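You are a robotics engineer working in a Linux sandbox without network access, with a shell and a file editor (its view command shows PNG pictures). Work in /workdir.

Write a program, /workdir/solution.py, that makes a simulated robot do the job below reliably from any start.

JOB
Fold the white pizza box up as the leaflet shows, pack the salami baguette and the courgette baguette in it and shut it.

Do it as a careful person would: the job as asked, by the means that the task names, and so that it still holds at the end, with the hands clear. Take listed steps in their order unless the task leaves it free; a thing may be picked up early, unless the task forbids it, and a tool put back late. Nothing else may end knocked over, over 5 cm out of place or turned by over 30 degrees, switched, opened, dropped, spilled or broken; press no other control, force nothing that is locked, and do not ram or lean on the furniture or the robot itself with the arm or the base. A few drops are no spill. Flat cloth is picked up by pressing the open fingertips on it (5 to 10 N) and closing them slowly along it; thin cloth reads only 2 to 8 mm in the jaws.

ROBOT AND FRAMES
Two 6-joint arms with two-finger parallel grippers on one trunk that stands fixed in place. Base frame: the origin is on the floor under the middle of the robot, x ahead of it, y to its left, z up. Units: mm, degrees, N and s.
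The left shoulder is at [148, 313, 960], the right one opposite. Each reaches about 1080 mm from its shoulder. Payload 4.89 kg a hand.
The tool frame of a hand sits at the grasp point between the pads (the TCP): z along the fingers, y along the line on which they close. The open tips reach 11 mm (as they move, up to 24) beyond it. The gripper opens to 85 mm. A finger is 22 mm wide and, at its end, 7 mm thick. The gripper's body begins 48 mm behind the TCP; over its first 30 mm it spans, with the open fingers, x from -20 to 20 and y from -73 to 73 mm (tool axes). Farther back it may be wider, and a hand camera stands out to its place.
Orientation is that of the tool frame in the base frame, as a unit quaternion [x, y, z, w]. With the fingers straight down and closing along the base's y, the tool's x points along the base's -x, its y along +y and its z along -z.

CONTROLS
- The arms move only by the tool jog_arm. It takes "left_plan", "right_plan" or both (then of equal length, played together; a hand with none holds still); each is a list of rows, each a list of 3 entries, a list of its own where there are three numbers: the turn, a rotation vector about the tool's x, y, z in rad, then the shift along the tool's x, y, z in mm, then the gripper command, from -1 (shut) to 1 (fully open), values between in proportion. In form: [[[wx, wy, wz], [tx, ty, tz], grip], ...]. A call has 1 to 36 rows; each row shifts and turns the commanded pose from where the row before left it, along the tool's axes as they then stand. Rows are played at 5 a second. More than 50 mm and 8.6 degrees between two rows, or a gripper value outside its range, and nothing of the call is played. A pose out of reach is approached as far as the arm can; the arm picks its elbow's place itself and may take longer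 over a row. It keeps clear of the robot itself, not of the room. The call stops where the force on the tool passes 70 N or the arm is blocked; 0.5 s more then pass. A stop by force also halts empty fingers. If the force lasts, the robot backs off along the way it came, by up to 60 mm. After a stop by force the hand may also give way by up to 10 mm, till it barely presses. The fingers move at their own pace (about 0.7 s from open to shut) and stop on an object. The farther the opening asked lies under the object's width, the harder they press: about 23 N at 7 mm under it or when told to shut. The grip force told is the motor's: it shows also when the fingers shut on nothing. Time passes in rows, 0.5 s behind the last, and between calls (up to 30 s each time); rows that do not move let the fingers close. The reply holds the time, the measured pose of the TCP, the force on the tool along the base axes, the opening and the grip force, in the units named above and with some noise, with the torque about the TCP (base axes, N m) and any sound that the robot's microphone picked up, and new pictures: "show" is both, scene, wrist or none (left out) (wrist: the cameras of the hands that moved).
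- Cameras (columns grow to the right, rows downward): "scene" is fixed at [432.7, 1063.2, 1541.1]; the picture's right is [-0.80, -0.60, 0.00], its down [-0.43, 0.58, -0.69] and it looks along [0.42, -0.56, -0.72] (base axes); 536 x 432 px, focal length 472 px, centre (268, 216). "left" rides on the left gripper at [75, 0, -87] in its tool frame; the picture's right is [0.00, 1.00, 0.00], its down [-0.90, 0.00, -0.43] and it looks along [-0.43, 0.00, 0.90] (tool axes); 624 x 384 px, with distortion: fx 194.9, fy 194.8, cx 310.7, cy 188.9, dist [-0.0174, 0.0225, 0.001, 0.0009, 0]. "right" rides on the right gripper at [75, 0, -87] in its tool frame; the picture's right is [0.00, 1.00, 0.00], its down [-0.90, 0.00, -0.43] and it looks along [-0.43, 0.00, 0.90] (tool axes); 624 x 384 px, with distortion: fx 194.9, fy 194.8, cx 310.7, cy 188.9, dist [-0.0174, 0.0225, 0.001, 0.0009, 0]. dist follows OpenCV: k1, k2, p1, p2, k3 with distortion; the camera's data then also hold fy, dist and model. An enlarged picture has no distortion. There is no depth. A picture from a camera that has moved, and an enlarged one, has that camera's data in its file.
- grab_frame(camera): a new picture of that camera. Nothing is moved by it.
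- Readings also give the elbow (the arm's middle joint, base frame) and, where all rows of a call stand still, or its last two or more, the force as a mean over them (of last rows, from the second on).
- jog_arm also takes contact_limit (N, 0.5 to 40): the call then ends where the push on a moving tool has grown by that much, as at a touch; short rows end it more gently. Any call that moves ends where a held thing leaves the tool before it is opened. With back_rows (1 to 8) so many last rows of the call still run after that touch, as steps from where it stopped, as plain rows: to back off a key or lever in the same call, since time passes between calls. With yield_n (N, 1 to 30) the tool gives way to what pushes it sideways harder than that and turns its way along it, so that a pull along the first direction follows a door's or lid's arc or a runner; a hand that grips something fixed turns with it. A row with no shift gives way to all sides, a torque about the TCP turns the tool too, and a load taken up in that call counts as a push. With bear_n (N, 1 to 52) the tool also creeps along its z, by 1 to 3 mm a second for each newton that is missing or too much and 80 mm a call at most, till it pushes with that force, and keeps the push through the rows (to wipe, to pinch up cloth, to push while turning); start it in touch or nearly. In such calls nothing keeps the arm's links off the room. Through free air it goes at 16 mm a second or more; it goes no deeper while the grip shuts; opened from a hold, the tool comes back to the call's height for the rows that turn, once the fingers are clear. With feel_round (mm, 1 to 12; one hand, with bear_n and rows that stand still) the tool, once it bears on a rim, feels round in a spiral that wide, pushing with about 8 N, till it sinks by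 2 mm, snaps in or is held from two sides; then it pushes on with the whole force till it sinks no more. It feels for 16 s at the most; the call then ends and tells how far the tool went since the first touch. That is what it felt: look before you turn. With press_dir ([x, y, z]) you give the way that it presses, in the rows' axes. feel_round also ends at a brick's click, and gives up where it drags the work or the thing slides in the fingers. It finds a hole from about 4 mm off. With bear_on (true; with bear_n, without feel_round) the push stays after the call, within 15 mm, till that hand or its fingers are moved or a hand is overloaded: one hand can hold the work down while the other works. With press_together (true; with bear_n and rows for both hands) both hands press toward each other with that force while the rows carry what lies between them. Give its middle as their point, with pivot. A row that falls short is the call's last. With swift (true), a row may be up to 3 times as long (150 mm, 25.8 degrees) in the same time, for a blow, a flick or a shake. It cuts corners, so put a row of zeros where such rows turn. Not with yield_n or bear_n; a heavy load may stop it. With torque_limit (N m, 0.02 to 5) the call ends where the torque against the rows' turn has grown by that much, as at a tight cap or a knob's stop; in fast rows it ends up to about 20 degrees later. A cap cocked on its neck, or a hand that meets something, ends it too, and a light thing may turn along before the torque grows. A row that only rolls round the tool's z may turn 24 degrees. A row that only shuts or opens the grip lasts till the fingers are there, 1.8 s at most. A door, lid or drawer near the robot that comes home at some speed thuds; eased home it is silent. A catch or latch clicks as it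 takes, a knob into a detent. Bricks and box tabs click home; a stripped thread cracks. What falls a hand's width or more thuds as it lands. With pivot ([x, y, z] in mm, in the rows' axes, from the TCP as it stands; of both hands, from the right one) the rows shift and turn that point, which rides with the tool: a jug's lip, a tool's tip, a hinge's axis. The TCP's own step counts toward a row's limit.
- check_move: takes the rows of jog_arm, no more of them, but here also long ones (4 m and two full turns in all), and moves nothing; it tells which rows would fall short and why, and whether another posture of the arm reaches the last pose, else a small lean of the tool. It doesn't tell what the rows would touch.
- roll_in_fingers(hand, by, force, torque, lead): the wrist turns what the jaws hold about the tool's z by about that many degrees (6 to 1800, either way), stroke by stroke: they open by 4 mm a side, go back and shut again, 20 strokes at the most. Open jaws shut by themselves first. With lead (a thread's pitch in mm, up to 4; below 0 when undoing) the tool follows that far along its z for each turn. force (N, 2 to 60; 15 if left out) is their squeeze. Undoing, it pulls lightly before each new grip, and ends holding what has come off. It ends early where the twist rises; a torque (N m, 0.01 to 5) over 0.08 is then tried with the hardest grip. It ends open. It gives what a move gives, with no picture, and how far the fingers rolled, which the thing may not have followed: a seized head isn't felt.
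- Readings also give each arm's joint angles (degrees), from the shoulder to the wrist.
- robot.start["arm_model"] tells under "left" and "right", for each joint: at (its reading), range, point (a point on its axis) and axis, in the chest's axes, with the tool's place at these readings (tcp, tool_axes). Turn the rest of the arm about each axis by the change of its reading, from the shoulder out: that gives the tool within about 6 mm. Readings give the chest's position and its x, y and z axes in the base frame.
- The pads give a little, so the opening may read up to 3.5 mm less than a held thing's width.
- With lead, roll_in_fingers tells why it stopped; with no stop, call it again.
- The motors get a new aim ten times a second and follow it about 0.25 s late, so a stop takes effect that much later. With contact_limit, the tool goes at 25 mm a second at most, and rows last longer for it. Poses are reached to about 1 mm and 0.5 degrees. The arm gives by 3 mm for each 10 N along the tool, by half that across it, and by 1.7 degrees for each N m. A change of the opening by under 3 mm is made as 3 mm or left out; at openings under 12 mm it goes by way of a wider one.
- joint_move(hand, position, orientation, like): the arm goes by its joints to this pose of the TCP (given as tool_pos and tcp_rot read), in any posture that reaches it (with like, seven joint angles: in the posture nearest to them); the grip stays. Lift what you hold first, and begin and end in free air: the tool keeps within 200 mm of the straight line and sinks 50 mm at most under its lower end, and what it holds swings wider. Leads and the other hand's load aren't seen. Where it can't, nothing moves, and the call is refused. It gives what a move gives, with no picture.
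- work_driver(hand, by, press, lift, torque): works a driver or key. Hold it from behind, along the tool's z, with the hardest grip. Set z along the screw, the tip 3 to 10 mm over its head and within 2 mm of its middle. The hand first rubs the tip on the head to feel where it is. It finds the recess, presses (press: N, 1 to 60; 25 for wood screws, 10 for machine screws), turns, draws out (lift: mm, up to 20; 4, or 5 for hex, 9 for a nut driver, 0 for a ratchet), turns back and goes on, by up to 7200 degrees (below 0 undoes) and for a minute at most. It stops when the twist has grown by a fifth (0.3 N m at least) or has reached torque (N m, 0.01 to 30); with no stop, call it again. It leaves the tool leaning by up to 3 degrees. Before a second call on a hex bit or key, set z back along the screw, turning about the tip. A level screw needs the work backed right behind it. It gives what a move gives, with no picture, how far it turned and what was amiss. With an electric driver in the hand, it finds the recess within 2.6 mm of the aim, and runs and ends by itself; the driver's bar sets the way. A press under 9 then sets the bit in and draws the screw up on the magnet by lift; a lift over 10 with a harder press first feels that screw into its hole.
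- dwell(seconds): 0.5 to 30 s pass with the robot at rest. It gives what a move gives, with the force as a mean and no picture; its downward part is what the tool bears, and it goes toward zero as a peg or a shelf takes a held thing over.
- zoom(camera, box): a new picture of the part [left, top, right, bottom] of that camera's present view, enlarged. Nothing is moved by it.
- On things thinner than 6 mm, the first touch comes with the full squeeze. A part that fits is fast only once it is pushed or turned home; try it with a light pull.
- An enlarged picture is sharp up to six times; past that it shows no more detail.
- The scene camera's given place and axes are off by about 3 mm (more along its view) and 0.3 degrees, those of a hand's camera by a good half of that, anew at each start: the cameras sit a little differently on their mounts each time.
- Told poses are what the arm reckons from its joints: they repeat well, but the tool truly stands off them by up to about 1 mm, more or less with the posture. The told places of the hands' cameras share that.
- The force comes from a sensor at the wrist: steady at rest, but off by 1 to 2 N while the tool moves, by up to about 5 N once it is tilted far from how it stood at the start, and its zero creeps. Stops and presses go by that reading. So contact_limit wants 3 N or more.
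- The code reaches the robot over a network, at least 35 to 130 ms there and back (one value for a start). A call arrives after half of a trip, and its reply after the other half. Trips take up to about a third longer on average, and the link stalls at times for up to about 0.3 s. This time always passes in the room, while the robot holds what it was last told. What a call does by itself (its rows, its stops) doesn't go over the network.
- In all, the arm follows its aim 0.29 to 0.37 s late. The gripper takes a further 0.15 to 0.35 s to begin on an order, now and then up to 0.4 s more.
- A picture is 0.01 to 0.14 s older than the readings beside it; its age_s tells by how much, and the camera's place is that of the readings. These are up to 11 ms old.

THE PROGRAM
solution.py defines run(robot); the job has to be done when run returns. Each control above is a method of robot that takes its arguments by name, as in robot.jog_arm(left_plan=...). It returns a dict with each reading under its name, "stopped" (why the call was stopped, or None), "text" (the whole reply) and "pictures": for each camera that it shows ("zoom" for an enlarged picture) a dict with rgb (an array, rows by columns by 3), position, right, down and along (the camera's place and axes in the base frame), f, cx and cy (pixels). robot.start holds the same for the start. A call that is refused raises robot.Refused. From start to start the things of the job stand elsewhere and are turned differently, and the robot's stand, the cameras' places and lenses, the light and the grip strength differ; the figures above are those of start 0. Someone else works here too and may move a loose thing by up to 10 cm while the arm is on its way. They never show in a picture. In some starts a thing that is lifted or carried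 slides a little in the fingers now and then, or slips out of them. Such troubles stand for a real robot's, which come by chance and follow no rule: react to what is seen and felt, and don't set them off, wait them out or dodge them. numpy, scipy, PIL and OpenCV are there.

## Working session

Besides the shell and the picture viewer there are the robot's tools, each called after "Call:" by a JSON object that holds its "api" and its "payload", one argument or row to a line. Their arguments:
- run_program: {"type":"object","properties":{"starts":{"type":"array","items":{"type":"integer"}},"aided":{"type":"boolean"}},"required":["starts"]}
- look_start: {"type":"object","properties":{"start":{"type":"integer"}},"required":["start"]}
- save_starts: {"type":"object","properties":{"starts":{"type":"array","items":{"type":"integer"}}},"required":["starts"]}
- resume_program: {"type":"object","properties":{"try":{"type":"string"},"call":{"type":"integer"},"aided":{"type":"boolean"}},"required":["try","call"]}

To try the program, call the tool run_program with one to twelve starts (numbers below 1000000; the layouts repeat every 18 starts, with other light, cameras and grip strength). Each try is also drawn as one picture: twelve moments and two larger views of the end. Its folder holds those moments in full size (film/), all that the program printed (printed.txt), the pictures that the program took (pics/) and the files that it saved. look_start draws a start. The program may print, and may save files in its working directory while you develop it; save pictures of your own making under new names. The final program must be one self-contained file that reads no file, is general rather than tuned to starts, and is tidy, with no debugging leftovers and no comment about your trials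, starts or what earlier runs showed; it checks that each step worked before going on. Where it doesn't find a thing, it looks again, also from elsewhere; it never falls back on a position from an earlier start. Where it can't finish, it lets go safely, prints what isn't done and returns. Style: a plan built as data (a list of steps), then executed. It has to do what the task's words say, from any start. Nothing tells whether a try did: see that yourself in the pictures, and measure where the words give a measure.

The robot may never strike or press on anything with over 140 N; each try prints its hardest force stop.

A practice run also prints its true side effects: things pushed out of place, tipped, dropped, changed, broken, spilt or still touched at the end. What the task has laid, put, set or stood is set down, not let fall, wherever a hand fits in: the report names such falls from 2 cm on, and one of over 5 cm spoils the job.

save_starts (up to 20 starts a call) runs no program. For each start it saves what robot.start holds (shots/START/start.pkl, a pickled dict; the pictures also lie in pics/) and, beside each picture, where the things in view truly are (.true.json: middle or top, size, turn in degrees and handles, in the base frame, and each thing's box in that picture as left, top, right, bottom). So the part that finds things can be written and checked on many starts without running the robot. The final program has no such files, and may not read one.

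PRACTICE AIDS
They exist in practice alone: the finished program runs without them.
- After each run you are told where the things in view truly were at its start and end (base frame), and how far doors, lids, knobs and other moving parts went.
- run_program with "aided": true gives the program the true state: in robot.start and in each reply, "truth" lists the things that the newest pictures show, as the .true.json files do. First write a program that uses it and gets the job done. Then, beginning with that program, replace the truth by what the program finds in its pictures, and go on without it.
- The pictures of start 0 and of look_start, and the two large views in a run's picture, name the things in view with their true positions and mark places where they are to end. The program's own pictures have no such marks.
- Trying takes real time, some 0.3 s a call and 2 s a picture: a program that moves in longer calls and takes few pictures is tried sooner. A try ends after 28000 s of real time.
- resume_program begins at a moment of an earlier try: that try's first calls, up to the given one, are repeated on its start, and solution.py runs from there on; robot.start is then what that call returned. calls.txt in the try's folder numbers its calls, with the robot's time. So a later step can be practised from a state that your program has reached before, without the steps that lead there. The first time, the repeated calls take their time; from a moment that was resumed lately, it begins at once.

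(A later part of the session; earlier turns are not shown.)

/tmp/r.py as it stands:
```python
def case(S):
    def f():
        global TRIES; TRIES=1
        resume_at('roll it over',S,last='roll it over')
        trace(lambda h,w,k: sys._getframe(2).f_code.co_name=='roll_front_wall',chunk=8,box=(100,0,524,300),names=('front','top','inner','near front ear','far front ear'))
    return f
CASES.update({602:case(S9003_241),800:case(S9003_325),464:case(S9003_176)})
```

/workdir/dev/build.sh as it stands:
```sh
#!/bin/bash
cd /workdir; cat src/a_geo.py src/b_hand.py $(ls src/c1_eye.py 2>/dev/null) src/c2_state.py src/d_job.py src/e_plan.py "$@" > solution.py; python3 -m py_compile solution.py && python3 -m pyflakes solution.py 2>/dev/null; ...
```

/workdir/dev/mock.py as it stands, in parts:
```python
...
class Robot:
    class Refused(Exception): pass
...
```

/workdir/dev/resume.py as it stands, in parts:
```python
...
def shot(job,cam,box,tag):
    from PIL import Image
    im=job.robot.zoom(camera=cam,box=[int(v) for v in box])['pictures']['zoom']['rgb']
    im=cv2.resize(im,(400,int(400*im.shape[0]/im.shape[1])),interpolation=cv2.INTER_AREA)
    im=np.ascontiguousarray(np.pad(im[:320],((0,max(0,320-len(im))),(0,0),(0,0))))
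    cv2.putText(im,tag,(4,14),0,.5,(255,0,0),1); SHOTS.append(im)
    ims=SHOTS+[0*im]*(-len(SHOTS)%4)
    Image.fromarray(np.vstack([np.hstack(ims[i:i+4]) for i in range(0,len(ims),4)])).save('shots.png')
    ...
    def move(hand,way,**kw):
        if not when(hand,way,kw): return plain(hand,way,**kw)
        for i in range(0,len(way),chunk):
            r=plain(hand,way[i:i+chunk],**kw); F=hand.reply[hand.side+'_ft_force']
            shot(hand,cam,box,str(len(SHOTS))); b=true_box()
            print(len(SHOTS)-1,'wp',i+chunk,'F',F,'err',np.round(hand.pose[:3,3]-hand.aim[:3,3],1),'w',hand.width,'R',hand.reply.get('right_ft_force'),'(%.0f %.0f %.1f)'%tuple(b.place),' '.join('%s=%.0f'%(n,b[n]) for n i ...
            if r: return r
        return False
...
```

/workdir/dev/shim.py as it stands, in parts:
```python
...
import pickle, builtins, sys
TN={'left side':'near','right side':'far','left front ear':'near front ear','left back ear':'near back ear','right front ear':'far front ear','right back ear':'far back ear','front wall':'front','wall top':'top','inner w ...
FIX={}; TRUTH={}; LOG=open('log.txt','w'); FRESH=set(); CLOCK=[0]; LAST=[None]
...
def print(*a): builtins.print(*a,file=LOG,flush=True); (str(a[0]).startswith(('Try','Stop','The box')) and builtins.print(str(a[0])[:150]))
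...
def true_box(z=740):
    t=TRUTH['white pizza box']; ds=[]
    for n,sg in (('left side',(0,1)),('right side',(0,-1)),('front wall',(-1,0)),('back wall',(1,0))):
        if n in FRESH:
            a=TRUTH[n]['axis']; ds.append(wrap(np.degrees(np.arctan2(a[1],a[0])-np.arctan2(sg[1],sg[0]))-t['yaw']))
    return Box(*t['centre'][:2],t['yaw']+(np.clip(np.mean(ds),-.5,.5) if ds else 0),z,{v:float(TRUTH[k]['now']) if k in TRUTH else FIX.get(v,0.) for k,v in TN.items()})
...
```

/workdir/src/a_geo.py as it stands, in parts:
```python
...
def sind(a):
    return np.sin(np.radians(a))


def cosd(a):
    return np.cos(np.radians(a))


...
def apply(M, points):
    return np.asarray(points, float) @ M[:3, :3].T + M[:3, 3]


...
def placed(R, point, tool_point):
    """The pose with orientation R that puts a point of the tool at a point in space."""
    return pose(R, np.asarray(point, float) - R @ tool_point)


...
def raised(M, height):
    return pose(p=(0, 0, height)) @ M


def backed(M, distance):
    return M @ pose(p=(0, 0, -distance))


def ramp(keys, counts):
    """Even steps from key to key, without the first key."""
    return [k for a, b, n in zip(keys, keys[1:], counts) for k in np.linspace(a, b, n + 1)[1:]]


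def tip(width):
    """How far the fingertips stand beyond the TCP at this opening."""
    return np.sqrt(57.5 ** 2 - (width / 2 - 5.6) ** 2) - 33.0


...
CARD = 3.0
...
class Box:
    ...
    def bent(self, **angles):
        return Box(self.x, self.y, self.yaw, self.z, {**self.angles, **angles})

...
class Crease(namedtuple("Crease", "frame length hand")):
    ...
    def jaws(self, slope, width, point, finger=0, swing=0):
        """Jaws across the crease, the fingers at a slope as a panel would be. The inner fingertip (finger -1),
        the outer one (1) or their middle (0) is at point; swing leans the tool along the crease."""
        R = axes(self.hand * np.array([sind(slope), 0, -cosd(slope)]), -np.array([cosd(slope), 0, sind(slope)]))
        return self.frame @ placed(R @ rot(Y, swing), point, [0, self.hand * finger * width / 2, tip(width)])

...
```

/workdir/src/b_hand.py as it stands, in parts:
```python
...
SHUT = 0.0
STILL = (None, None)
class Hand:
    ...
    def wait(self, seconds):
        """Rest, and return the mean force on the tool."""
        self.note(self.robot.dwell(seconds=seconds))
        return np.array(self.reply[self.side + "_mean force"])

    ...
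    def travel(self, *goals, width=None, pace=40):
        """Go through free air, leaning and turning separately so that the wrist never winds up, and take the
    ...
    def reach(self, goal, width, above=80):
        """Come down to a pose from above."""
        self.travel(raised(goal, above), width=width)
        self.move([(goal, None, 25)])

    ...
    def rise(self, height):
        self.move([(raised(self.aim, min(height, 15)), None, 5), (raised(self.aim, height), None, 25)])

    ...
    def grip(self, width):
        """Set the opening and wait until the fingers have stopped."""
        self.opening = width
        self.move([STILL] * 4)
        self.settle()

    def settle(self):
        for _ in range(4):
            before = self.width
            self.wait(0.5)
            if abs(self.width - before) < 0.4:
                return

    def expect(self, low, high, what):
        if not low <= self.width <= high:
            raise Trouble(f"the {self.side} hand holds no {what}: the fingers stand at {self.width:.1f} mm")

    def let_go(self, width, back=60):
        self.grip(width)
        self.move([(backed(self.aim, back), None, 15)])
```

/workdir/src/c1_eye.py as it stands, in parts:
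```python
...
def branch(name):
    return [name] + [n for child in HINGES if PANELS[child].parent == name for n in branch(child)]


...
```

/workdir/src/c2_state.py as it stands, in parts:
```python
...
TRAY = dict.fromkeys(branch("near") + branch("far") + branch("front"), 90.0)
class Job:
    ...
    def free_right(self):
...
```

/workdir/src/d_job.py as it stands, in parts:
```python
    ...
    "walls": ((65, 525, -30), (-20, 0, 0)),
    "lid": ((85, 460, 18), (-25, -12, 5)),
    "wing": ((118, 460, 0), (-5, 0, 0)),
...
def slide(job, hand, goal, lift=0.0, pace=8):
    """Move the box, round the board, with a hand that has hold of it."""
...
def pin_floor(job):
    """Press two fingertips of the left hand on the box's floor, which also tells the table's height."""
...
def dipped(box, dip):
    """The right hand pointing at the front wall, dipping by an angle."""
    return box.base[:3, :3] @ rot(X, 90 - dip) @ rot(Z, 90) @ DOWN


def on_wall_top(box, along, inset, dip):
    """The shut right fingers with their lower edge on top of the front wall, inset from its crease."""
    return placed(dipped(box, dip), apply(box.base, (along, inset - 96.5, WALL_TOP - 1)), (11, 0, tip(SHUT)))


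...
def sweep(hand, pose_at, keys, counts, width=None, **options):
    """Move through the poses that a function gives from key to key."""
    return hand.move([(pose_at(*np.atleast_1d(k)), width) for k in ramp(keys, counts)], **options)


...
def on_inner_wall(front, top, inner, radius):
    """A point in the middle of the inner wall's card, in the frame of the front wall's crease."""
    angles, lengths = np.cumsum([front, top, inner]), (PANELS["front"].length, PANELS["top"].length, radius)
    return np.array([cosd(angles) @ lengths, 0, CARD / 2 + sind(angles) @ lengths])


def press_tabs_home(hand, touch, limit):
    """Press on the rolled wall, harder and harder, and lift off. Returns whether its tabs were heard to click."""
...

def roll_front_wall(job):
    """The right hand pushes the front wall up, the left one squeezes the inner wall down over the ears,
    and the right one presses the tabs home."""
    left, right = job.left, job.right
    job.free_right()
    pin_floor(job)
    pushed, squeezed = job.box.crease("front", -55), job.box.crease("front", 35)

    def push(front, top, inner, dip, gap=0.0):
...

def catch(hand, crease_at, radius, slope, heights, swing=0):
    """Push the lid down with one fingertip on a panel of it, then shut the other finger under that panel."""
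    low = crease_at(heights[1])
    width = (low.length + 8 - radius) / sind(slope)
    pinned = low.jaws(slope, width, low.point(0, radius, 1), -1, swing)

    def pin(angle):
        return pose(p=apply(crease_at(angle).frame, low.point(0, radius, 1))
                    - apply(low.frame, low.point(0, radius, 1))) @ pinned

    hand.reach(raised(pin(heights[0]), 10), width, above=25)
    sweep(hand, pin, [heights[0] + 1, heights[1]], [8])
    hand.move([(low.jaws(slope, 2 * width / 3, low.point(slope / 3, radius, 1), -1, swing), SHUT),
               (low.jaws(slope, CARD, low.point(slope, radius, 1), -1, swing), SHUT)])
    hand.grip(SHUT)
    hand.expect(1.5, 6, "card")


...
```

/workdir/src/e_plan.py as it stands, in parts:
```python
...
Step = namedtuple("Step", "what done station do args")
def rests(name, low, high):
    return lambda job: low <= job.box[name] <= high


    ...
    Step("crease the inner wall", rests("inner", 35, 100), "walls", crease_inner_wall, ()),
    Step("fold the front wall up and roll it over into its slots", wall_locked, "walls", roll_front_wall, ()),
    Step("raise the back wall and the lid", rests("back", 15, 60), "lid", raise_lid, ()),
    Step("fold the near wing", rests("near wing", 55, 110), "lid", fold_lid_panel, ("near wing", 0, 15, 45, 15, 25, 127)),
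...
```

View /workdir/runs/075_start9003/shots.png

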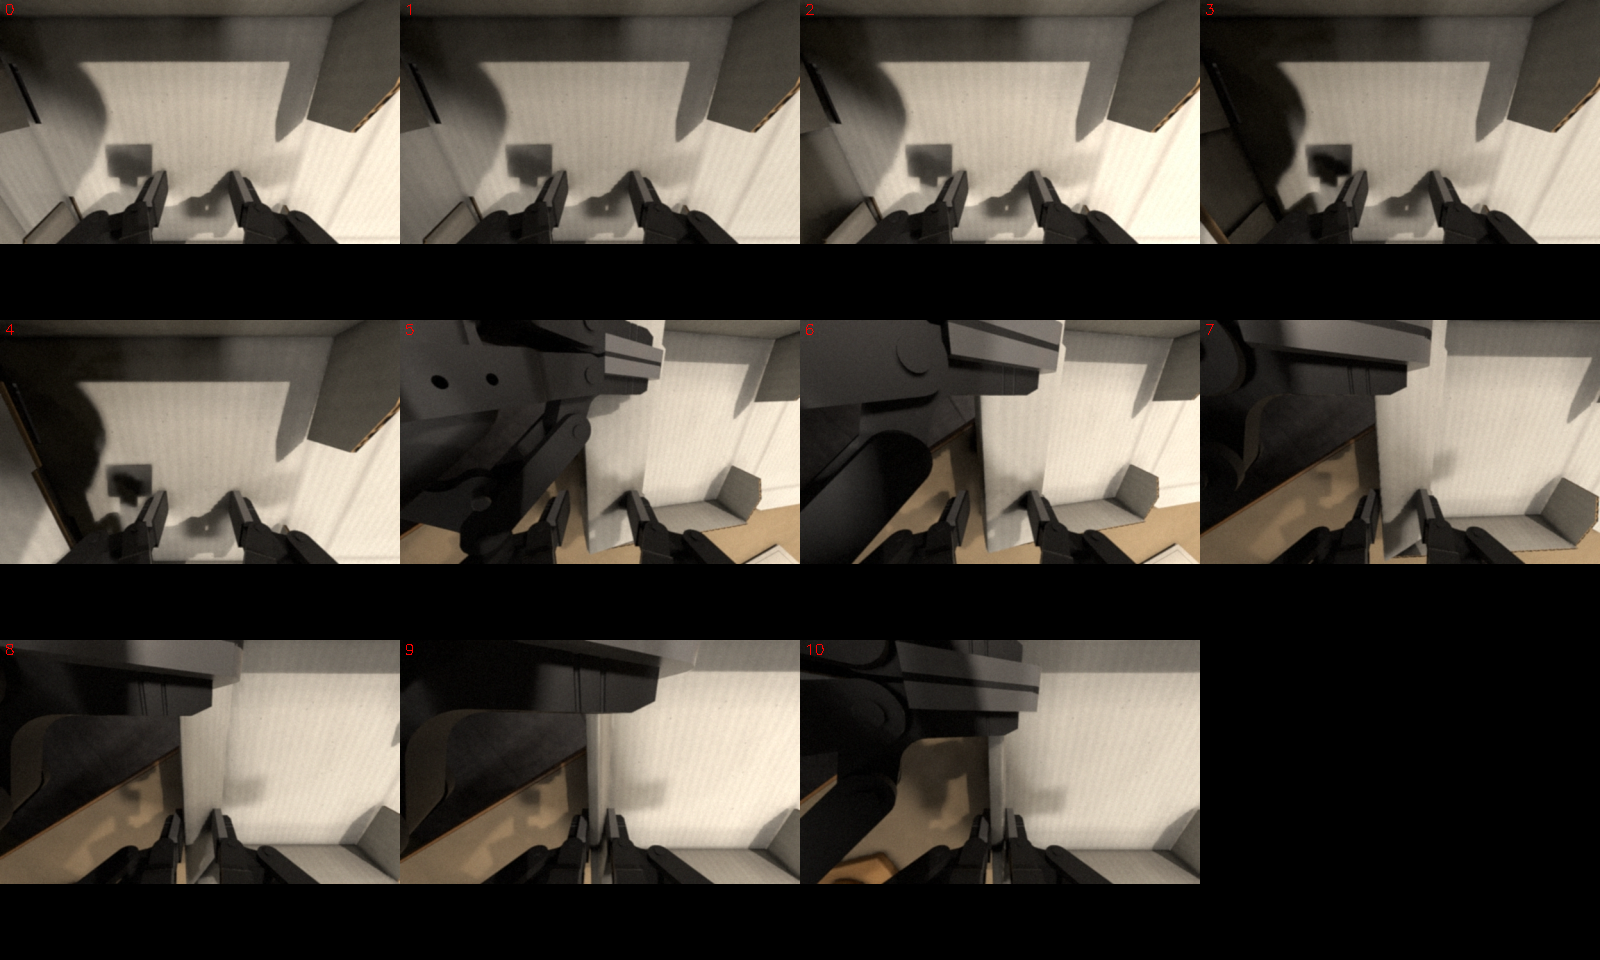

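```bash
cd /workdir && python3 - <<'E'
p='src/d_job.py'; s=open(p).read()
a=s.index("def roll_front_wall"); b=s.index("def catch(")
s=s[:a]+'''def lock_front_wall(job):
    """With the front wall held up by the right hand, the left one squeezes the inner wall down over the ears.
    Then the right one presses the tabs home."""
    left, right, crease = job.left, job.right, job.box.crease("front", 35)

    def squeeze(angle):
        top = np.interp(angle, (235, 260, 270), (13, 50, 60))
        point = on_inner_wall(90, top, angle - 90 - top, 33) + CARD / 2 * np.array([sind(angle), 0, -cosd(angle)])
        slope = np.interp(angle, (180, 225), (78, 90))
        width = np.interp(angle, (180, 205), (8, 0)) + (CARD / 2 - point[0]) / sind(slope)
        return crease.jaws(slope, width, point, finger=-1), width

    left.rise(100)
    astride = crease.jaws(78, 48, (-34, 0, 59), finger=-1)
    left.travel(raised(astride, 40), width=48)
    left.move([(astride, None, 10), (raised(astride, -5), None, 3), STILL])
    right.move([(backed(raised(right.aim, 20), 20), None, 5)])
    left.move([squeeze(a) for a in np.linspace(186, 270, 25)[1:]])
    left.settle()
    left.expect(7, 18, "rolled wall")
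    job.box = job.box.bent(front=90, top=90, inner=90)
    lacking = job.edge + 25 - apply(job.box.base, (-50, -93, 0))[0]
    slide(job, left, job.box.place + (*job.box.base[:2, 0] * lacking / job.box.base[0, 0], 0))
    touch = on_wall_top(job.box, -50, 7.5, 26)
    right.move([(raised(touch, 15), None, 10), (raised(touch, 6), None, 5)])
    # A light hold lets the inner wall slide down; a firmer one draws tabs that have missed back to their slots.
    for width, limit in ((left.opening, 36), (7, 45), (5.5, 55), (7, 55)):
        left.grip(width)
        job.clicked = press_tabs_home(right, touch, limit)
        if job.clicked:
            break
    job.free_right()
    left.let_go(30)
    job.box = job.box.bent(**TRAY) if job.clicked else job.box.bent(front=52, top=38, inner=72)


def roll_front_wall(job):
    """The left hand pins the box while the right one pushes on the inner wall, which stands the front wall up."""
    job.free_right()
    pin_floor(job)
    hand, crease = job.right, job.box.crease("front", -55)

    def push(front, top, inner, dip, gap=0.0):
        inner = max(inner, job.box["inner"])
        angle = front + top + inner
        outward = np.array([sind(angle), 0, -cosd(angle)])
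        point = apply(crease.frame, on_inner_wall(front, top, inner, 22) + (5.5 + gap) * outward)
        return placed(dipped(job.box, dip), point, (7 * np.clip(-4 * cosd(angle - dip), -1, 1), 0, tip(SHUT) - 4))

    keys = [(0, 0, 48, 0), (25, 6, 60, 0), (55, 8, 68, 0), (93, 10, 76, 15), (94, 13, 82, 26)]
    start = push(*keys[0], gap=8)
    hand.travel(raised(backed(start, 80), 80), backed(start, 40), width=SHUT)
    job.hold, job.loose = "thumb", branch("front")
    hand.move([(start, None, 15)])
    sweep(hand, push, keys, (8, 8, 10, 4))
    lock_front_wall(job)


def reroll_front_wall(job):
    """A front wall that has sprung back is curled already, so it is pushed up by its ridge and held down there."""
    job.free_right()
    pin_floor(job)
    hand, crease = job.right, job.box.crease("front", -55)

    def push(angle, radius):
        return placed(dipped(job.box, 38), apply(crease.frame, crease.point(angle, radius)), (0, 0, tip(SHUT)))

    keys = [(15, 75), (25, 55), (94, 52), (99, 46)]
    hand.travel(raised(backed(push(*keys[0]), 80), 60), backed(push(*keys[0]), 30), width=SHUT)
    job.hold = "thumb"
    hand.move([(push(*keys[0]), None, 10)])
    sweep(hand, push, keys, (4, 20, 4))
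    lock_front_wall(job)


'''+s[b:]
s=s.replace('''    "lid": ((85, 460, 18)''','''    "tabs": ((115, 505, -30), (-5, 0, 0)),
    "lid": ((85, 460, 18)''')
open(p,'w').write(s)
p='src/e_plan.py'; s=open(p).read()
s=s.replace('''    Step("fold the front wall up and roll it over into its slots", wall_locked, "walls", roll_front_wall, ()),
''','''    Step("fold the front wall up and roll it over", rests("front", 22, 100), "walls", roll_front_wall, ()),
    Step("lock the front wall's tabs in their slots", wall_locked, "tabs", reroll_front_wall, ()),
''')
open(p,'w').write(s)
E
sed -i "s/last='roll it over'/last='tabs in'/; s/TRIES=1/TRIES=2/" /tmp/r.py; dev/build.sh dev/shim.py dev/resume.py /tmp/s.py /tmp/r.py
```

```text
(no output)
```

Call:
{"api": "resume_program", "payload": {
  "try": "071_start9003",
  "call": 241,
  "aided": true
}}

```text
start 9003: the program ran to its end; ended at 719 s after 52 calls; force stops 0; side effects: none; picture: runs/076_start9003/film.png
truly, at the start (base frame, mm): white pizza box middle [796.0, 499.0, 741.0], turned 18.0 degrees; salami baguette middle [748.0, 189.0, 763.0], turned 172.0 degrees; white pizza box inside top [795.0, 501.0, 743.0], turned 18.0 degrees; courgette baguette middle [728.0, 99.0, 763.0], turned 164.0 degrees; white pizza box left back ear middle [648.0, 577.0, 741.0], turned to 0.0 degrees (shut 90.0, open 0.0); white pizza box left lid wing middle [620.0, 693.0, 741.0], turned to 0.0 degrees (shut 90.0, open 0.0); white pizza box left side middle [686.0, 462.0, 741.0], turned to 0.0 degrees (shut 90.0, open 0.0); red plug middle [756.0, -58.0, 747.0], turned -81.0 degrees; white pizza box lid middle [721.0, 723.0, 741.0], turned to 0.0 degrees (shut 90.0, open 0.0); white pizza box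 back wall middle [757.0, 614.0, 741.0], turned to -0.0 degrees (shut 90.0, open 0.0); serving board middle [738.0, 145.0, 746.0], turned 167.0 degrees; yellow plug middle [758.0, -198.0, 747.0], turned -81.0 degrees; white pizza box lid flap middle [686.0, 829.0, 741.0], turned to 0.0 degrees (shut 90.0, open 0.0); white pizza box left front ear middle [725.0, 346.0, 741.0], turned to -0.0 degrees (shut 90.0, open 0.0)
truly, at the end (base frame, mm): white pizza box middle [735.0, 570.0, 742.0], turned -23.0 degrees; salami baguette middle [748.0, 189.0, 763.0], turned 172.0 degrees; white pizza box inside top [736.0, 572.0, 743.0], turned -23.0 degrees; courgette baguette middle [728.0, 99.0, 763.0], turned 164.0 degrees; white pizza box right back ear middle [832.0, 630.0, 766.0], turned to 89.7 degrees (shut 90.0, open 0.0); white pizza box left back ear middle [712.0, 681.0, 766.0], turned to 90.3 degrees (shut 90.0, open 0.0); white pizza box right side middle [820.0, 534.0, 766.0], turned to 88.2 degrees (shut 90.0, open 0.0); white pizza box back wall middle [783.0, 681.0, 742.0], turned to -0.0 degrees (shut 90.0, open 0.0); white pizza box left side middle [651.0, 607.0, 766.0], turned to 88.5 degrees (shut 90.0, open 0.0); white pizza box lid middle [829.0, 787.0, 741.0], turned to 0.0 degrees (shut 90.0, open 0.0); white pizza box right lid wing middle [927.0, 748.0, 742.0], turned to 0.2 degrees (shut 90.0, open 0.0); white pizza box right front ear middle [756.0, 458.0, 766.0], turned to 86.8 degrees (shut 90.0, open 0.0); white pizza box inner wall middle [686.0, 455.0, 785.0], turned to 71.4 degrees (shut 90.0, open 0.0); white pizza box left front ear middle [640.0, 508.0, 766.0], turned to 86.8 degrees (shut 90.0, open 0.0); red plug middle [756.0,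 -58.0, 747.0], turned -81.0 degrees; white pizza box left lid wing middle [733.0, 832.0, 742.0], turned to 1.2 degrees (shut 90.0, open 0.0)
truly, parts that move: white pizza box left back ear turns from 90 (shut) to 0 (open) degrees: 0 at the start, 0 to 90.5 on the way, 90.3 at the end; white pizza box left lid wing turns from 90 (shut) to 0 (open) degrees: 0 at the start, 0 to 1.3 on the way, 1.2 at the end; white pizza box left side turns from 90 (shut) to 0 (open) degrees: 0 at the start, 0 to 88.5 on the way, 88.5 at the end; white pizza box lid turns from 90 (shut) to 0 (open) degrees: 0 at the start, -0.1 to 0.1 on the way, 0 at the end; white pizza box back wall turns from 90 (shut) to 0 (open) degrees: -0 at the start, -0.1 to 0.1 on the way, -0 at the end; white pizza box lid flap turns from 90 (shut) to 0 (open) degrees: 0 at the start, 0 to 0 on the way, 0 at the end; white pizza box left front ear turns from 90 (shut) to 0 (open) degrees: -0 at the start, -0 to 93.8 on the way, 86.8 at the end; white pizza box right back ear turns from 90 (shut) to 0 (open) degrees: 89.9 at the start, 89.7 to 89.9 on the way, 89.7 at the end
Trying to lock the front wall's tabs in their slots: the right hand missed the rolled wall.
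Stopped: could not lock the front wall's tabs in their slots. Not done: lock the front wall's tabs in their slots.
```

```bash
cd /workdir && cat runs/076_*/log.txt | cut -c1-200 | sed 's/near front ear/nfe/;s/far front ear/ffe/'
```

```text
[3] t=605 (663.9 525.3 -30.2) L0.58 err -0.1 0.3 -0.3 front=56/0 top=32/39 inner=75/71
   [8] holds left side 2.9
[15] t=631 (713.3 504.9 -30.0) L0.60 err 0.3 -0.1 -0.1 front=56/52 top=32/39 inner=75/71
   [18] STOP stopped in row 18 (left hand): the force on the tool changed by as muc
   [23] left-the-tool move rise row 4 (left hand):  [-2.4, 0.7, 2.3]
   [29] holds left rolled wall 8.6
   [34] press 8.6 [0.0, -0.5, 0.9] [-2.49, 2.03, 3.4] [617.9, 437.5, 818.9]
   [36] press 8.6 [-0.08, -0.29, 0.9] [-2.61, 2.6, 3.74] [617.8, 437.4, 806.7]
   [38] press 8.6 [-0.08, -0.29, 0.87] [-2.57, 1.98, 2.73] [617.7, 437.4, 803.9]
   [40] press 8.6 [-0.07, -0.28, 0.87] [-2.79, 2.24, 2.4] [618.5, 438.0, 801.3]
Trying to lock the front wall's tabs in their slots: the right hand missed the rolled wall.
[52] t=719 (736.0 570.2 -23.3) L0.46 err 1.0 0.2 0.2 front=30/26 top=32/39 inner=76/71
Stopped: could not lock the front wall's tabs in their slots. Not done: lock the front wall's tabs in their slots.
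```

```bash
cd /workdir && sed -i "s/trace(lambda h,w,k: sys._getframe(2).f_code.co_name=='roll_front_wall',chunk=8/trace(lambda h,w,k: sys._getframe(3).f_code.co_name=='reroll_front_wall' and h.side=='right',chunk=2/" /tmp/r.py && cat >> /tmp/r.py <<'E'
def lock_front_wall(job):
    job.left.rise(100); shot(job,'left',(100,0,524,300),'up'); b=true_box(); print('up',b.place,b['front'],job.right.wait(.5)); raise job.robot.Refused('x')
E
dev/build.sh dev/shim.py dev/resume.py /tmp/s.py /tmp/r.py
```

```text
(no output)
```

Call:
{"api": "resume_program", "payload": {
  "try": "071_start9003",
  "call": 241,
  "aided": true
}}

```text
start 9003: the program ran to its end; ended at 714 s after 74 calls; force stops 0; side effects: none; picture: runs/077_start9003/film.png
truly, at the start (base frame, mm): white pizza box middle [796.0, 499.0, 741.0], turned 18.0 degrees; salami baguette middle [748.0, 189.0, 763.0], turned 172.0 degrees; white pizza box inside top [795.0, 501.0, 743.0], turned 18.0 degrees; courgette baguette middle [728.0, 99.0, 763.0], turned 164.0 degrees; white pizza box left back ear middle [648.0, 577.0, 741.0], turned to 0.0 degrees (shut 90.0, open 0.0); white pizza box left lid wing middle [620.0, 693.0, 741.0], turned to 0.0 degrees (shut 90.0, open 0.0); white pizza box left side middle [686.0, 462.0, 741.0], turned to 0.0 degrees (shut 90.0, open 0.0); red plug middle [756.0, -58.0, 747.0], turned -81.0 degrees; white pizza box lid middle [721.0, 723.0, 741.0], turned to 0.0 degrees (shut 90.0, open 0.0); white pizza box back wall middle [757.0, 614.0, 741.0], turned to -0.0 degrees (shut 90.0, open 0.0); serving board middle [738.0, 145.0, 746.0], turned 167.0 degrees; yellow plug middle [758.0, -198.0, 747.0], turned -81.0 degrees;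 white pizza box lid flap middle [686.0, 829.0, 741.0], turned to 0.0 degrees (shut 90.0, open 0.0); white pizza box left front ear middle [725.0, 346.0, 741.0], turned to -0.0 degrees (shut 90.0, open 0.0)
truly, at the end (base frame, mm): white pizza box middle [732.0, 531.0, 742.0], turned -32.0 degrees; salami baguette middle [748.0, 189.0, 763.0], turned 172.0 degrees; white pizza box inside top [733.0, 533.0, 743.0], turned -32.0 degrees; courgette baguette middle [728.0, 99.0, 763.0], turned 164.0 degrees; white pizza box inner wall middle [677.0, 443.0, 793.0], turned to 71.0 degrees (shut 90.0, open 0.0); white pizza box wall top middle [665.0, 424.0, 783.0], turned to 39.5 degrees (shut 90.0, open 0.0); white pizza box right side middle [810.0, 482.0, 766.0], turned to 87.7 degrees (shut 90.0, open 0.0); white pizza box right front ear middle [736.0, 419.0, 767.0], turned to 90.3 degrees (shut 90.0, open 0.0); white pizza box left side middle [653.0, 581.0, 766.0], turned to 86.7 degrees (shut 90.0, open 0.0); white pizza box left front ear middle [628.0, 486.0, 767.0], turned to 90.4 degrees (shut 90.0, open 0.0); white pizza box front wall middle [673.0, 437.0, 760.0], turned to 51.7 degrees (shut 90.0, open 0.0); white pizza box right back ear middle [837.0, 576.0, 767.0], turned to 89.8 degrees (shut 90.0, open 0.0); white pizza box left back ear middle [725.0, 645.0, 767.0], turned to 90.3 degrees (shut 90.0, open 0.0); white pizza box back wall middle [796.0, 634.0, 741.0], turned to -0.0 degrees (shut 90.0, open 0.0); white pizza box lid middle [857.0, 732.0, 741.0], turned to 0.0 degrees (shut 90.0, open 0.0); red plug middle [756.0, -58.0, 747.0], turned -81.0 degrees
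truly, parts that move: white pizza box left back ear turns from 90 (shut) to 0 (open) degrees: 0 at the start, 0 to 90.5 on the way, 90.3 at the end; white pizza box left lid wing turns from 90 (shut) to 0 (open) degrees: 0 at the start, 0 to 1.3 on the way, 1.3 at the end; white pizza box left side turns from 90 (shut) to 0 (open) degrees: 0 at the start, 0 to 87 on the way, 86.7 at the end; white pizza box lid turns from 90 (shut) to 0 (open) degrees: 0 at the start, 0 to 0.1 on the way, 0 at the end; white pizza box back wall turns from 90 (shut) to 0 (open) degrees: -0 at the start, -0.1 to -0 on the way, -0 at the end; white pizza box lid flap turns from 90 (shut) to 0 (open) degrees: 0 at the start, 0 to 0 on the way, 0 at the end; white pizza box left front ear turns from 90 (shut) to 0 (open) degrees: -0 at the start, -0 to 102.3 on the way, 90.4 at the end; white pizza box right back ear turns from 90 (shut) to 0 (open) degrees: 89.9 at the start, 89.8 to 89.9 on the way, 89.8 at the end
Stopped: x. Not done: lock the front wall's tabs in their slots.
```

```bash
cd /workdir && cat runs/077_*/log.txt | cut -c1-200 | sed 's/near front ear.*//;s/ w 0.0 R [^(]*/ /'
```

```text
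[3] t=605 (663.9 525.3 -30.2) L0.58 err -0.1 0.3 -0.3 front=56/0 top=32/39 inner=75/71
   [8] holds left side 2.9
[15] t=631 (713.4 505.1 -30.1) L0.59 err 0.4 0.1 -0.3 front=56/52 top=32/39 inner=75/71
   [18] STOP stopped in row 18 (left hand): the force on the tool changed by as muc
0 wp 2 F [-0.8, -0.1, 0.2] err [-0.6  0.1 -0.1] (713 505 -29.9) front=52 top=39 inner=71 
1 wp 4 F [-0.9, 0.0, 0.8] err [-0.8 -0.4  0.3] (713 505 -29.9) front=52 top=39 inner=71 
2 wp 6 F [-0.9, 0.2, 1.7] err [-0.3  0.3  0.2] (713 505 -29.9) front=52 top=39 inner=71 
3 wp 8 F [-1.3, 0.2, 2.0] err [-0.3 -0.4  0.2] (713 505 -29.9) front=52 top=39 inner=71 
4 wp 10 F [-1.7, 0.5, 2.2] err [-0.3 -0.1  0.2] (713 505 -29.9) front=52 top=39 inner=71 
5 wp 12 F [-2.0, 1.6, 3.7] err [-1.1 -0.1  1.1] (713 505 -29.9) front=52 top=39 inner=71 
6 wp 14 F [-2.6, 1.6, 2.5] err [-1.   0.1 -0.6] (713 505 -29.9) front=52 top=39 inner=71 
7 wp 16 F [-2.1, 1.7, 2.9] err [-0.6 -0.2  0.4] (713 505 -29.9) front=52 top=39 inner=71 
8 wp 2 F [-2.0, 1.0, 2.4] err [-0.4  0.1  0.3] (713 505 -29.9) front=52 top=39 inner=71 
9 wp 4 F [-2.2, 1.5, 2.6] err [-0.6  0.1 -0.5] (713 505 -29.9) front=52 top=39 inner=71 
10 wp 6 F [-1.9, 2.0, 2.2] err [-0.4  0.3 -0.4] (713 505 -29.9) front=52 top=39 inner=71 
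11 wp 8 F [-1.7, 1.7, 2.6] err [-0.1  0.1 -0.2] (713 505 -29.9) front=52 top=39 inner=71 
12 wp 10 F [-1.2, 1.5, 2.2] err [-0.7  0.3 -0.5] (713 505 -29.9) front=52 top=39 inner=71 
13 wp 12 F [-1.8, 2.0, 2.6] err [-0.3 -0.  -0. ] (713 505 -29.9) front=52 top=39 inner=71 
14 wp 14 F [-2.2, 0.7, 2.3] err [-0.1  0.4  0.4] (713 505 -29.9) front=56 top=39 inner=71 
15 wp 16 F [-2.6, 0.5, 4.6] err [-0.2  0.2  0.6] (713 505 -29.9) front=63 top=39 inner=71 
16 wp 18 F [-3.1, -0.1, 5.4] err [-0.4  0.1  0.9] (713 505 -29.9) front=70 top=39 inner=71 
17 wp 20 F [-1.9, -0.9, 6.0] err [-0.4 -0.   1.3] (713 505 -29.9) front=76 top=39 inner=71 
18 wp 22 F [-3.2, -0.5, 6.5] err [-0.6 -0.2  1.8] (713 505 -29.9) front=83 top=39 inner=71 
19 wp 24 F [-3.1, -0.7, 5.9] err [-0.5 -0.3  1.5] (713 505 -29.9) front=90 top=39 inner=71 
20 wp 26 F [-6.0, -4.5, 10.9] err [-1.1 -1.2  4.5] (713 505 -29.9) front=90 top=40 inner=71 
21 wp 28 F [-7.4, -8.2, 15.8] err [-1.  -1.7  7.8] (714 505 -30.2) front=91 top=40 inner=71 
   [65] left-the-tool move rise row 4 (left hand):  [-2.1, 1.4, 3.1]
up [731.         531.         -31.94475278] 53.2 [-2.48  1.28  3.13]
Stopped: x. Not done: lock the front wall's tabs in their slots.
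```

```bash
cd /workdir && sed -i 's/keys = \[(15, 75), (25, 55), (94, 52), (99, 46)\]/keys = [(15, 75), (25, 55), (92, 53), (92, 45)]/; s/dipped(job.box, 38)/dipped(job.box, 42)/; s/left.expect(7, 18, "rolled wall")/left.expect(9, 18, "rolled wall")/' src/d_job.py && sed -i "s/and h.side=='right',chunk=2/and h.side=='right' and len(w)>20,chunk=4/" /tmp/r.py && dev/build.sh dev/shim.py dev/resume.py /tmp/s.py /tmp/r.py
```

```text
(no output)
```

Call:
{"api": "resume_program", "payload": {
  "try": "071_start9003",
  "call": 241,
  "aided": true
}}

```text
start 9003: the program ran to its end; ended at 685 s after 45 calls; force stops 0; side effects: none; picture: runs/078_start9003/film.png
truly, at the start (base frame, mm): white pizza box middle [796.0, 499.0, 741.0], turned 18.0 degrees; salami baguette middle [748.0, 189.0, 763.0], turned 172.0 degrees; white pizza box inside top [795.0, 501.0, 743.0], turned 18.0 degrees; courgette baguette middle [728.0, 99.0, 763.0], turned 164.0 degrees; white pizza box left back ear middle [648.0, 577.0, 741.0], turned to 0.0 degrees (shut 90.0, open 0.0); white pizza box left lid wing middle [620.0, 693.0, 741.0], turned to 0.0 degrees (shut 90.0, open 0.0); white pizza box left side middle [686.0, 462.0, 741.0], turned to 0.0 degrees (shut 90.0, open 0.0); red plug middle [756.0, -58.0, 747.0], turned -81.0 degrees; white pizza box lid middle [721.0, 723.0, 741.0], turned to 0.0 degrees (shut 90.0, open 0.0); white pizza box back wall middle [757.0, 614.0, 741.0], turned to -0.0 degrees (shut 90.0, open 0.0); serving board middle [738.0, 145.0, 746.0], turned 167.0 degrees; yellow plug middle [758.0, -198.0, 747.0], turned -81.0 degrees; white pizza box lid flap middle [686.0, 829.0, 741.0], turned to 0.0 degrees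 (shut 90.0, open 0.0); white pizza box left front ear middle [725.0, 346.0, 741.0], turned to -0.0 degrees (shut 90.0, open 0.0)
truly, at the end (base frame, mm): white pizza box middle [728.0, 525.0, 742.0], turned -32.0 degrees; salami baguette middle [748.0, 189.0, 763.0], turned 172.0 degrees; white pizza box inside top [729.0, 527.0, 743.0], turned -32.0 degrees; courgette baguette middle [728.0, 99.0, 763.0], turned 164.0 degrees; white pizza box inner wall middle [674.0, 437.0, 793.0], turned to 71.3 degrees (shut 90.0, open 0.0); white pizza box wall top middle [662.0, 418.0, 782.0], turned to 39.5 degrees (shut 90.0, open 0.0); white pizza box right side middle [807.0, 477.0, 766.0], turned to 88.0 degrees (shut 90.0, open 0.0); white pizza box right front ear middle [733.0, 413.0, 767.0], turned to 90.0 degrees (shut 90.0, open 0.0); white pizza box left side middle [649.0, 574.0, 766.0], turned to 86.9 degrees (shut 90.0, open 0.0); white pizza box right back ear middle [833.0, 570.0, 766.0], turned to 89.9 degrees (shut 90.0, open 0.0); white pizza box left front ear middle [625.0, 480.0, 767.0], turned to 90.3 degrees (shut 90.0, open 0.0); white pizza box front wall middle [670.0, 430.0, 760.0], turned to 51.1 degrees (shut 90.0, open 0.0); white pizza box left back ear middle [721.0, 639.0, 767.0], turned to 90.4 degrees (shut 90.0, open 0.0); white pizza box back wall middle [792.0, 628.0, 742.0], turned to -0.0 degrees (shut 90.0, open 0.0); white pizza box lid middle [853.0, 726.0, 741.0], turned to 0.0 degrees (shut 90.0, open 0.0); red plug middle [756.0, -58.0, 747.0], turned -81.0 degrees
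truly, parts that move: white pizza box left back ear turns from 90 (shut) to 0 (open) degrees: 0 at the start, 0 to 90.5 on the way, 90.4 at the end; white pizza box left lid wing turns from 90 (shut) to 0 (open) degrees: 0 at the start, 0 to 1.3 on the way, 1.3 at the end; white pizza box left side turns from 90 (shut) to 0 (open) degrees: 0 at the start, 0 to 87 on the way, 86.9 at the end; white pizza box lid turns from 90 (shut) to 0 (open) degrees: 0 at the start, 0 to 0.1 on the way, 0 at the end; white pizza box back wall turns from 90 (shut) to 0 (open) degrees: -0 at the start, -0.1 to -0 on the way, -0 at the end; white pizza box lid flap turns from 90 (shut) to 0 (open) degrees: 0 at the start, 0 to 0 on the way, 0 at the end; white pizza box left front ear turns from 90 (shut) to 0 (open) degrees: -0 at the start, -0 to 90.7 on the way, 90.3 at the end; white pizza box right back ear turns from 90 (shut) to 0 (open) degrees: 89.9 at the start, 89.9 to 89.9 on the way, 89.9 at the end
Stopped: x. Not done: lock the front wall's tabs in their slots.
```

```bash
cd /workdir && cat runs/078_*/log.txt | cut -c1-200 | sed 's/near front ear.*//;s/ w 0.0 R [^(]*/ /' | tail -7
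```

```text
3 wp 16 F [-3.4, -0.3, 3.0] err [0.1 0.1 0.3] (713 505 -29.9) front=60 top=39 inner=71 
4 wp 20 F [-3.2, -0.5, 6.5] err [0.5 0.2 1.6] (713 505 -29.9) front=73 top=39 inner=71 
5 wp 24 F [-3.2, -0.1, 7.3] err [ 0.5 -0.5  1.8] (713 505 -29.9) front=86 top=40 inner=71 
6 wp 28 F [-3.4, -1.5, 10.4] err [ 1.4 -0.6  5. ] (713 505 -29.9) front=90 top=41 inner=71 
   [36] left-the-tool move rise row 4 (left hand):  [-1.4, 1.3, 2.4]
up [728.         525.         -31.94475278] 51.9 [-1.67  1.28  2.47]
Stopped: x. Not done: lock the front wall's tabs in their slots.
```

```bash
cd /workdir && sed -i 's/(92, 53), (92, 45)\]/(91, 53), (87, 40)]/' src/d_job.py && dev/build.sh dev/shim.py dev/resume.py /tmp/s.py /tmp/r.py
```

```text
(no output)
```

Call:
{"api": "resume_program", "payload": {
  "try": "071_start9003",
  "call": 241,
  "aided": true
}}

```text
start 9003: the program ran to its end; ended at 683 s after 45 calls; force stops 0; side effects: none; picture: runs/079_start9003/film.png
truly, at the start (base frame, mm): white pizza box middle [796.0, 499.0, 741.0], turned 18.0 degrees; salami baguette middle [748.0, 189.0, 763.0], turned 172.0 degrees; white pizza box inside top [795.0, 501.0, 743.0], turned 18.0 degrees; courgette baguette middle [728.0, 99.0, 763.0], turned 164.0 degrees; white pizza box left back ear middle [648.0, 577.0, 741.0], turned to 0.0 degrees (shut 90.0, open 0.0); white pizza box left lid wing middle [620.0, 693.0, 741.0], turned to 0.0 degrees (shut 90.0, open 0.0); white pizza box left side middle [686.0, 462.0, 741.0], turned to 0.0 degrees (shut 90.0, open 0.0); red plug middle [756.0, -58.0, 747.0], turned -81.0 degrees; white pizza box lid middle [721.0, 723.0, 741.0], turned to 0.0 degrees (shut 90.0, open 0.0); white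 pizza box back wall middle [757.0, 614.0, 741.0], turned to -0.0 degrees (shut 90.0, open 0.0); serving board middle [738.0, 145.0, 746.0], turned 167.0 degrees; yellow plug middle [758.0, -198.0, 747.0], turned -81.0 degrees; white pizza box lid flap middle [686.0, 829.0, 741.0], turned to 0.0 degrees (shut 90.0, open 0.0); white pizza box left front ear middle [725.0, 346.0, 741.0], turned to -0.0 degrees (shut 90.0, open 0.0)
truly, at the end (base frame, mm): white pizza box middle [729.0, 527.0, 742.0], turned -32.0 degrees; salami baguette middle [748.0, 189.0, 763.0], turned 172.0 degrees; white pizza box inside top [730.0, 528.0, 743.0], turned -32.0 degrees; courgette baguette middle [728.0, 99.0, 763.0], turned 164.0 degrees; white pizza box inner wall middle [674.0, 438.0, 793.0], turned to 71.2 degrees (shut 90.0, open 0.0); white pizza box wall top middle [662.0, 419.0, 782.0], turned to 39.5 degrees (shut 90.0, open 0.0); white pizza box right side middle [807.0, 478.0, 766.0], turned to 88.0 degrees (shut 90.0, open 0.0); white pizza box right front ear middle [734.0, 414.0, 767.0], turned to 90.0 degrees (shut 90.0, open 0.0); white pizza box left side middle [650.0, 575.0, 766.0], turned to 87.2 degrees (shut 90.0, open 0.0); white pizza box right back ear middle [834.0, 571.0, 766.0], turned to 89.9 degrees (shut 90.0, open 0.0); white pizza box left front ear middle [626.0, 481.0, 767.0], turned to 90.2 degrees (shut 90.0, open 0.0); white pizza box front wall middle [670.0, 431.0, 760.0], turned to 51.0 degrees (shut 90.0, open 0.0); white pizza box left back ear middle [722.0, 640.0, 767.0], turned to 90.4 degrees (shut 90.0, open 0.0); white pizza box back wall middle [792.0, 629.0, 742.0], turned to -0.0 degrees (shut 90.0, open 0.0); white pizza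 box lid middle [853.0, 727.0, 741.0], turned to 0.0 degrees (shut 90.0, open 0.0); red plug middle [756.0, -58.0, 747.0], turned -81.0 degrees
truly, parts that move: white pizza box left back ear turns from 90 (shut) to 0 (open) degrees: 0 at the start, 0 to 90.5 on the way, 90.4 at the end; white pizza box left lid wing turns from 90 (shut) to 0 (open) degrees: 0 at the start, 0 to 1.3 on the way, 1.3 at the end; white pizza box left side turns from 90 (shut) to 0 (open) degrees: 0 at the start, 0 to 87.2 on the way, 87.2 at the end; white pizza box lid turns from 90 (shut) to 0 (open) degrees: 0 at the start, 0 to 0.1 on the way, 0 at the end; white pizza box back wall turns from 90 (shut) to 0 (open) degrees: -0 at the start, -0.1 to -0 on the way, -0 at the end; white pizza box lid flap turns from 90 (shut) to 0 (open) degrees: 0 at the start, 0 to 0 on the way, 0 at the end; white pizza box left front ear turns from 90 (shut) to 0 (open) degrees: -0 at the start, -0 to 90.3 on the way, 90.2 at the end; white pizza box right back ear turns from 90 (shut) to 0 (open) degrees: 89.9 at the start, 89.9 to 89.9 on the way, 89.9 at the end
Stopped: x. Not done: lock the front wall's tabs in their slots.
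```

```bash
cd /workdir && cat runs/079_*/log.txt | cut -c1-200 | sed 's/near front ear.*//;s/ w 0.0 R [^(]*/ /' | tail -5
```

```text
5 wp 24 F [-2.7, -0.5, 6.5] err [ 0.6 -1.3  2.2] (713 505 -30.5) front=84 top=39 inner=71 
6 wp 28 F [-4.7, -1.8, 11.5] err [ 0.5 -1.   5.5] (714 505 -30.5) front=90 top=41 inner=71 
   [36] left-the-tool move rise row 4 (left hand):  [-2.9, -0.5, 3.9]
up [729.         526.         -31.94475278] 52.2 [-2.04  1.1   3.  ]
Stopped: x. Not done: lock the front wall's tabs in their slots.
```

```bash
cd /workdir && python3 - <<'E'
p='src/d_job.py'; s=open(p).read()
s=s.replace('''    "tabs": ((115, 505, -30), (-5, 0, 0)),
''','')
s=s.replace('''def lock_front_wall(job):
    """With the front wall held up by the right hand, the left one squeezes the inner wall down over the ears.
    Then the right one presses the tabs home."""
''','''def lock_front_wall(job, start):
    """The left hand, astride the standing front wall, squeezes the inner wall down over the ears.
    Then the right one presses the tabs home."""
''')
astride='''    left.rise(100)
    astride = crease.jaws(78, 48, (-34, 0, 59), finger=-1)
    left.travel(raised(astride, 40), width=48)
    left.move([(astride, None, 10), (raised(astride, -5), None, 3), STILL])
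    right.move([(backed(raised(right.aim, 20), 20), None, 5)])
'''
s=s.replace(astride,'').replace("np.linspace(186, 270, 25)","np.linspace(start, 270, 25)")
a=s.index("def roll_front_wall"); b=s.index("def reroll_front_wall"); c=s.index("def catch(")
roll=s[a:b].replace('''hand, crease = job.right, job.box''','''left, right, crease = job.left, job.right, job.box''').replace("hand.","right.").replace("sweep(hand","sweep(right").replace("    lock_front_wall(job)\n",astride.replace("crease.jaws",'job.box.crease("front", 35).jaws')+"    lock_front_wall(job, 186)\n")
s=s[:a]+roll+'''def reroll_front_wall(job):
    """A front wall that has sprung back is curled already, so the left hand stands it up by its ridge."""
    hand, box, crease = job.left, job.box, job.box.crease("front", 35)

    def fork(front, angle, radius, gap=0):
        upper = on_inner_wall(front, box["top"], angle - front - box["top"], radius)
        across, _, down = crease.point(front, 35, -1) - upper
        width = np.hypot(across, down) + gap
        return crease.jaws(np.degrees(np.arctan2(across, -down)), width, upper, finger=-1), width

    front = min(box["front"], 54) - 2
    first, width = fork(front, 165, 44, 12)
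    job.free_right()
    hand.reach(raised(first, 20), width)
    hand.move([(first, None, 5)] + [fork(*k) for k in ramp(
        [(front, 165, 44, 12), (front, 180, 44, 0), (70, 200, 43, 0), (90, 215, 36, 0)], (8, 10, 10))])
    job.right.travel(raised(backed(on_wall_top(box, -50, 7.5, 26), 60), 40), width=SHUT)
    job.hold = "thumb"
    lock_front_wall(job, 215)


'''+s[c:]
open(p,'w').write(s)
p='src/e_plan.py'; s=open(p).read()
s=s.replace('wall_locked, "tabs"','wall_locked, "walls"')
open(p,'w').write(s)
s=open('/tmp/r.py').read()
s=s[:s.index("def lock_front")].replace("_getframe(3)","_getframe(2)").replace("h.side=='right'","h.side=='left'")
open('/tmp/r.py','w').write(s)
E
dev/build.sh dev/shim.py dev/resume.py /tmp/s.py /tmp/r.py
```

```text
(no output)
```

Call:
{"api": "resume_program", "payload": {
  "try": "071_start9003",
  "call": 241,
  "aided": true
}}

```text
start 9003: the program ran to its end; ended at 718 s after 57 calls; force stops 0; side effects: none; picture: runs/080_start9003/film.png
truly, at the start (base frame, mm): white pizza box middle [796.0, 499.0, 741.0], turned 18.0 degrees; salami baguette middle [748.0, 189.0, 763.0], turned 172.0 degrees; white pizza box inside top [795.0, 501.0, 743.0], turned 18.0 degrees; courgette baguette middle [728.0, 99.0, 763.0], turned 164.0 degrees; white pizza box left back ear middle [648.0, 577.0, 741.0], turned to 0.0 degrees (shut 90.0, open 0.0); white pizza box left lid wing middle [620.0, 693.0, 741.0], turned to 0.0 degrees (shut 90.0, open 0.0); white pizza box left side middle [686.0, 462.0, 741.0], turned to 0.0 degrees (shut 90.0, open 0.0); red plug middle [756.0, -58.0, 747.0], turned -81.0 degrees; white pizza box lid middle [721.0, 723.0, 741.0], turned to 0.0 degrees (shut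 90.0, open 0.0); white pizza box back wall middle [757.0, 614.0, 741.0], turned to -0.0 degrees (shut 90.0, open 0.0); serving board middle [738.0, 145.0, 746.0], turned 167.0 degrees; yellow plug middle [758.0, -198.0, 747.0], turned -81.0 degrees; white pizza box lid flap middle [686.0, 829.0, 741.0], turned to 0.0 degrees (shut 90.0, open 0.0); white pizza box left front ear middle [725.0, 346.0, 741.0], turned to -0.0 degrees (shut 90.0, open 0.0)
truly, at the end (base frame, mm): white pizza box middle [677.0, 546.0, 742.0], turned -30.0 degrees; salami baguette middle [748.0, 189.0, 763.0], turned 172.0 degrees; white pizza box inside top [678.0, 547.0, 743.0], turned -30.0 degrees; courgette baguette middle [728.0, 99.0, 763.0], turned 164.0 degrees; white pizza box right back ear middle [780.0, 594.0, 766.0], turned to 89.5 degrees (shut 90.0, open 0.0); white pizza box left back ear middle [667.0, 659.0, 766.0], turned to 90.2 degrees (shut 90.0, open 0.0); white pizza box right side middle [758.0, 500.0, 766.0], turned to 88.3 degrees (shut 90.0, open 0.0); white pizza box back wall middle [737.0, 651.0, 742.0], turned to -0.0 degrees (shut 90.0, open 0.0); white pizza box left side middle [597.0, 591.0, 766.0], turned to 88.5 degrees (shut 90.0, open 0.0); white pizza box inner wall middle [626.0, 456.0, 794.0], turned to 71.5 degrees (shut 90.0, open 0.0); white pizza box lid middle [795.0, 751.0, 741.0], turned to 0.0 degrees (shut 90.0, open 0.0); white pizza box right lid wing middle [888.0, 701.0, 742.0], turned to 0.1 degrees (shut 90.0, open 0.0); white pizza box right front ear middle [685.0, 432.0, 766.0], turned to 87.8 degrees (shut 90.0, open 0.0); white pizza box wall top middle [615.0, 436.0, 783.0], turned to 37.9 degrees (shut 90.0, open 0.0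); white pizza box left front ear middle [577.0, 496.0, 766.0], turned to 90.5 degrees (shut 90.0, open 0.0); white pizza box front wall middle [622.0, 449.0, 761.0], turned to 52.3 degrees (shut 90.0, open 0.0)
truly, parts that move: white pizza box left back ear turns from 90 (shut) to 0 (open) degrees: 0 at the start, 0 to 90.5 on the way, 90.2 at the end; white pizza box left lid wing turns from 90 (shut) to 0 (open) degrees: 0 at the start, 0 to 1.3 on the way, 1.2 at the end; white pizza box left side turns from 90 (shut) to 0 (open) degrees: 0 at the start, 0 to 92.3 on the way, 88.5 at the end; white pizza box lid turns from 90 (shut) to 0 (open) degrees: 0 at the start, -0.2 to 0.1 on the way, 0 at the end; white pizza box back wall turns from 90 (shut) to 0 (open) degrees: -0 at the start, -0.5 to -0 on the way, -0 at the end; white pizza box lid flap turns from 90 (shut) to 0 (open) degrees: 0 at the start, 0 to 0 on the way, 0 at the end; white pizza box left front ear turns from 90 (shut) to 0 (open) degrees: -0 at the start, -0 to 133 on the way, 90.5 at the end; white pizza box right back ear turns from 90 (shut) to 0 (open) degrees: 89.9 at the start, 89.5 to 89.9 on the way, 89.5 at the end
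Trying to lock the front wall's tabs in their slots: the left hand fell short of its goal.
Trying to lock the front wall's tabs in their slots: the left hand fell short of its goal.
Stopped: could not lock the front wall's tabs in their slots. Not done: lock the front wall's tabs in their slots.
```

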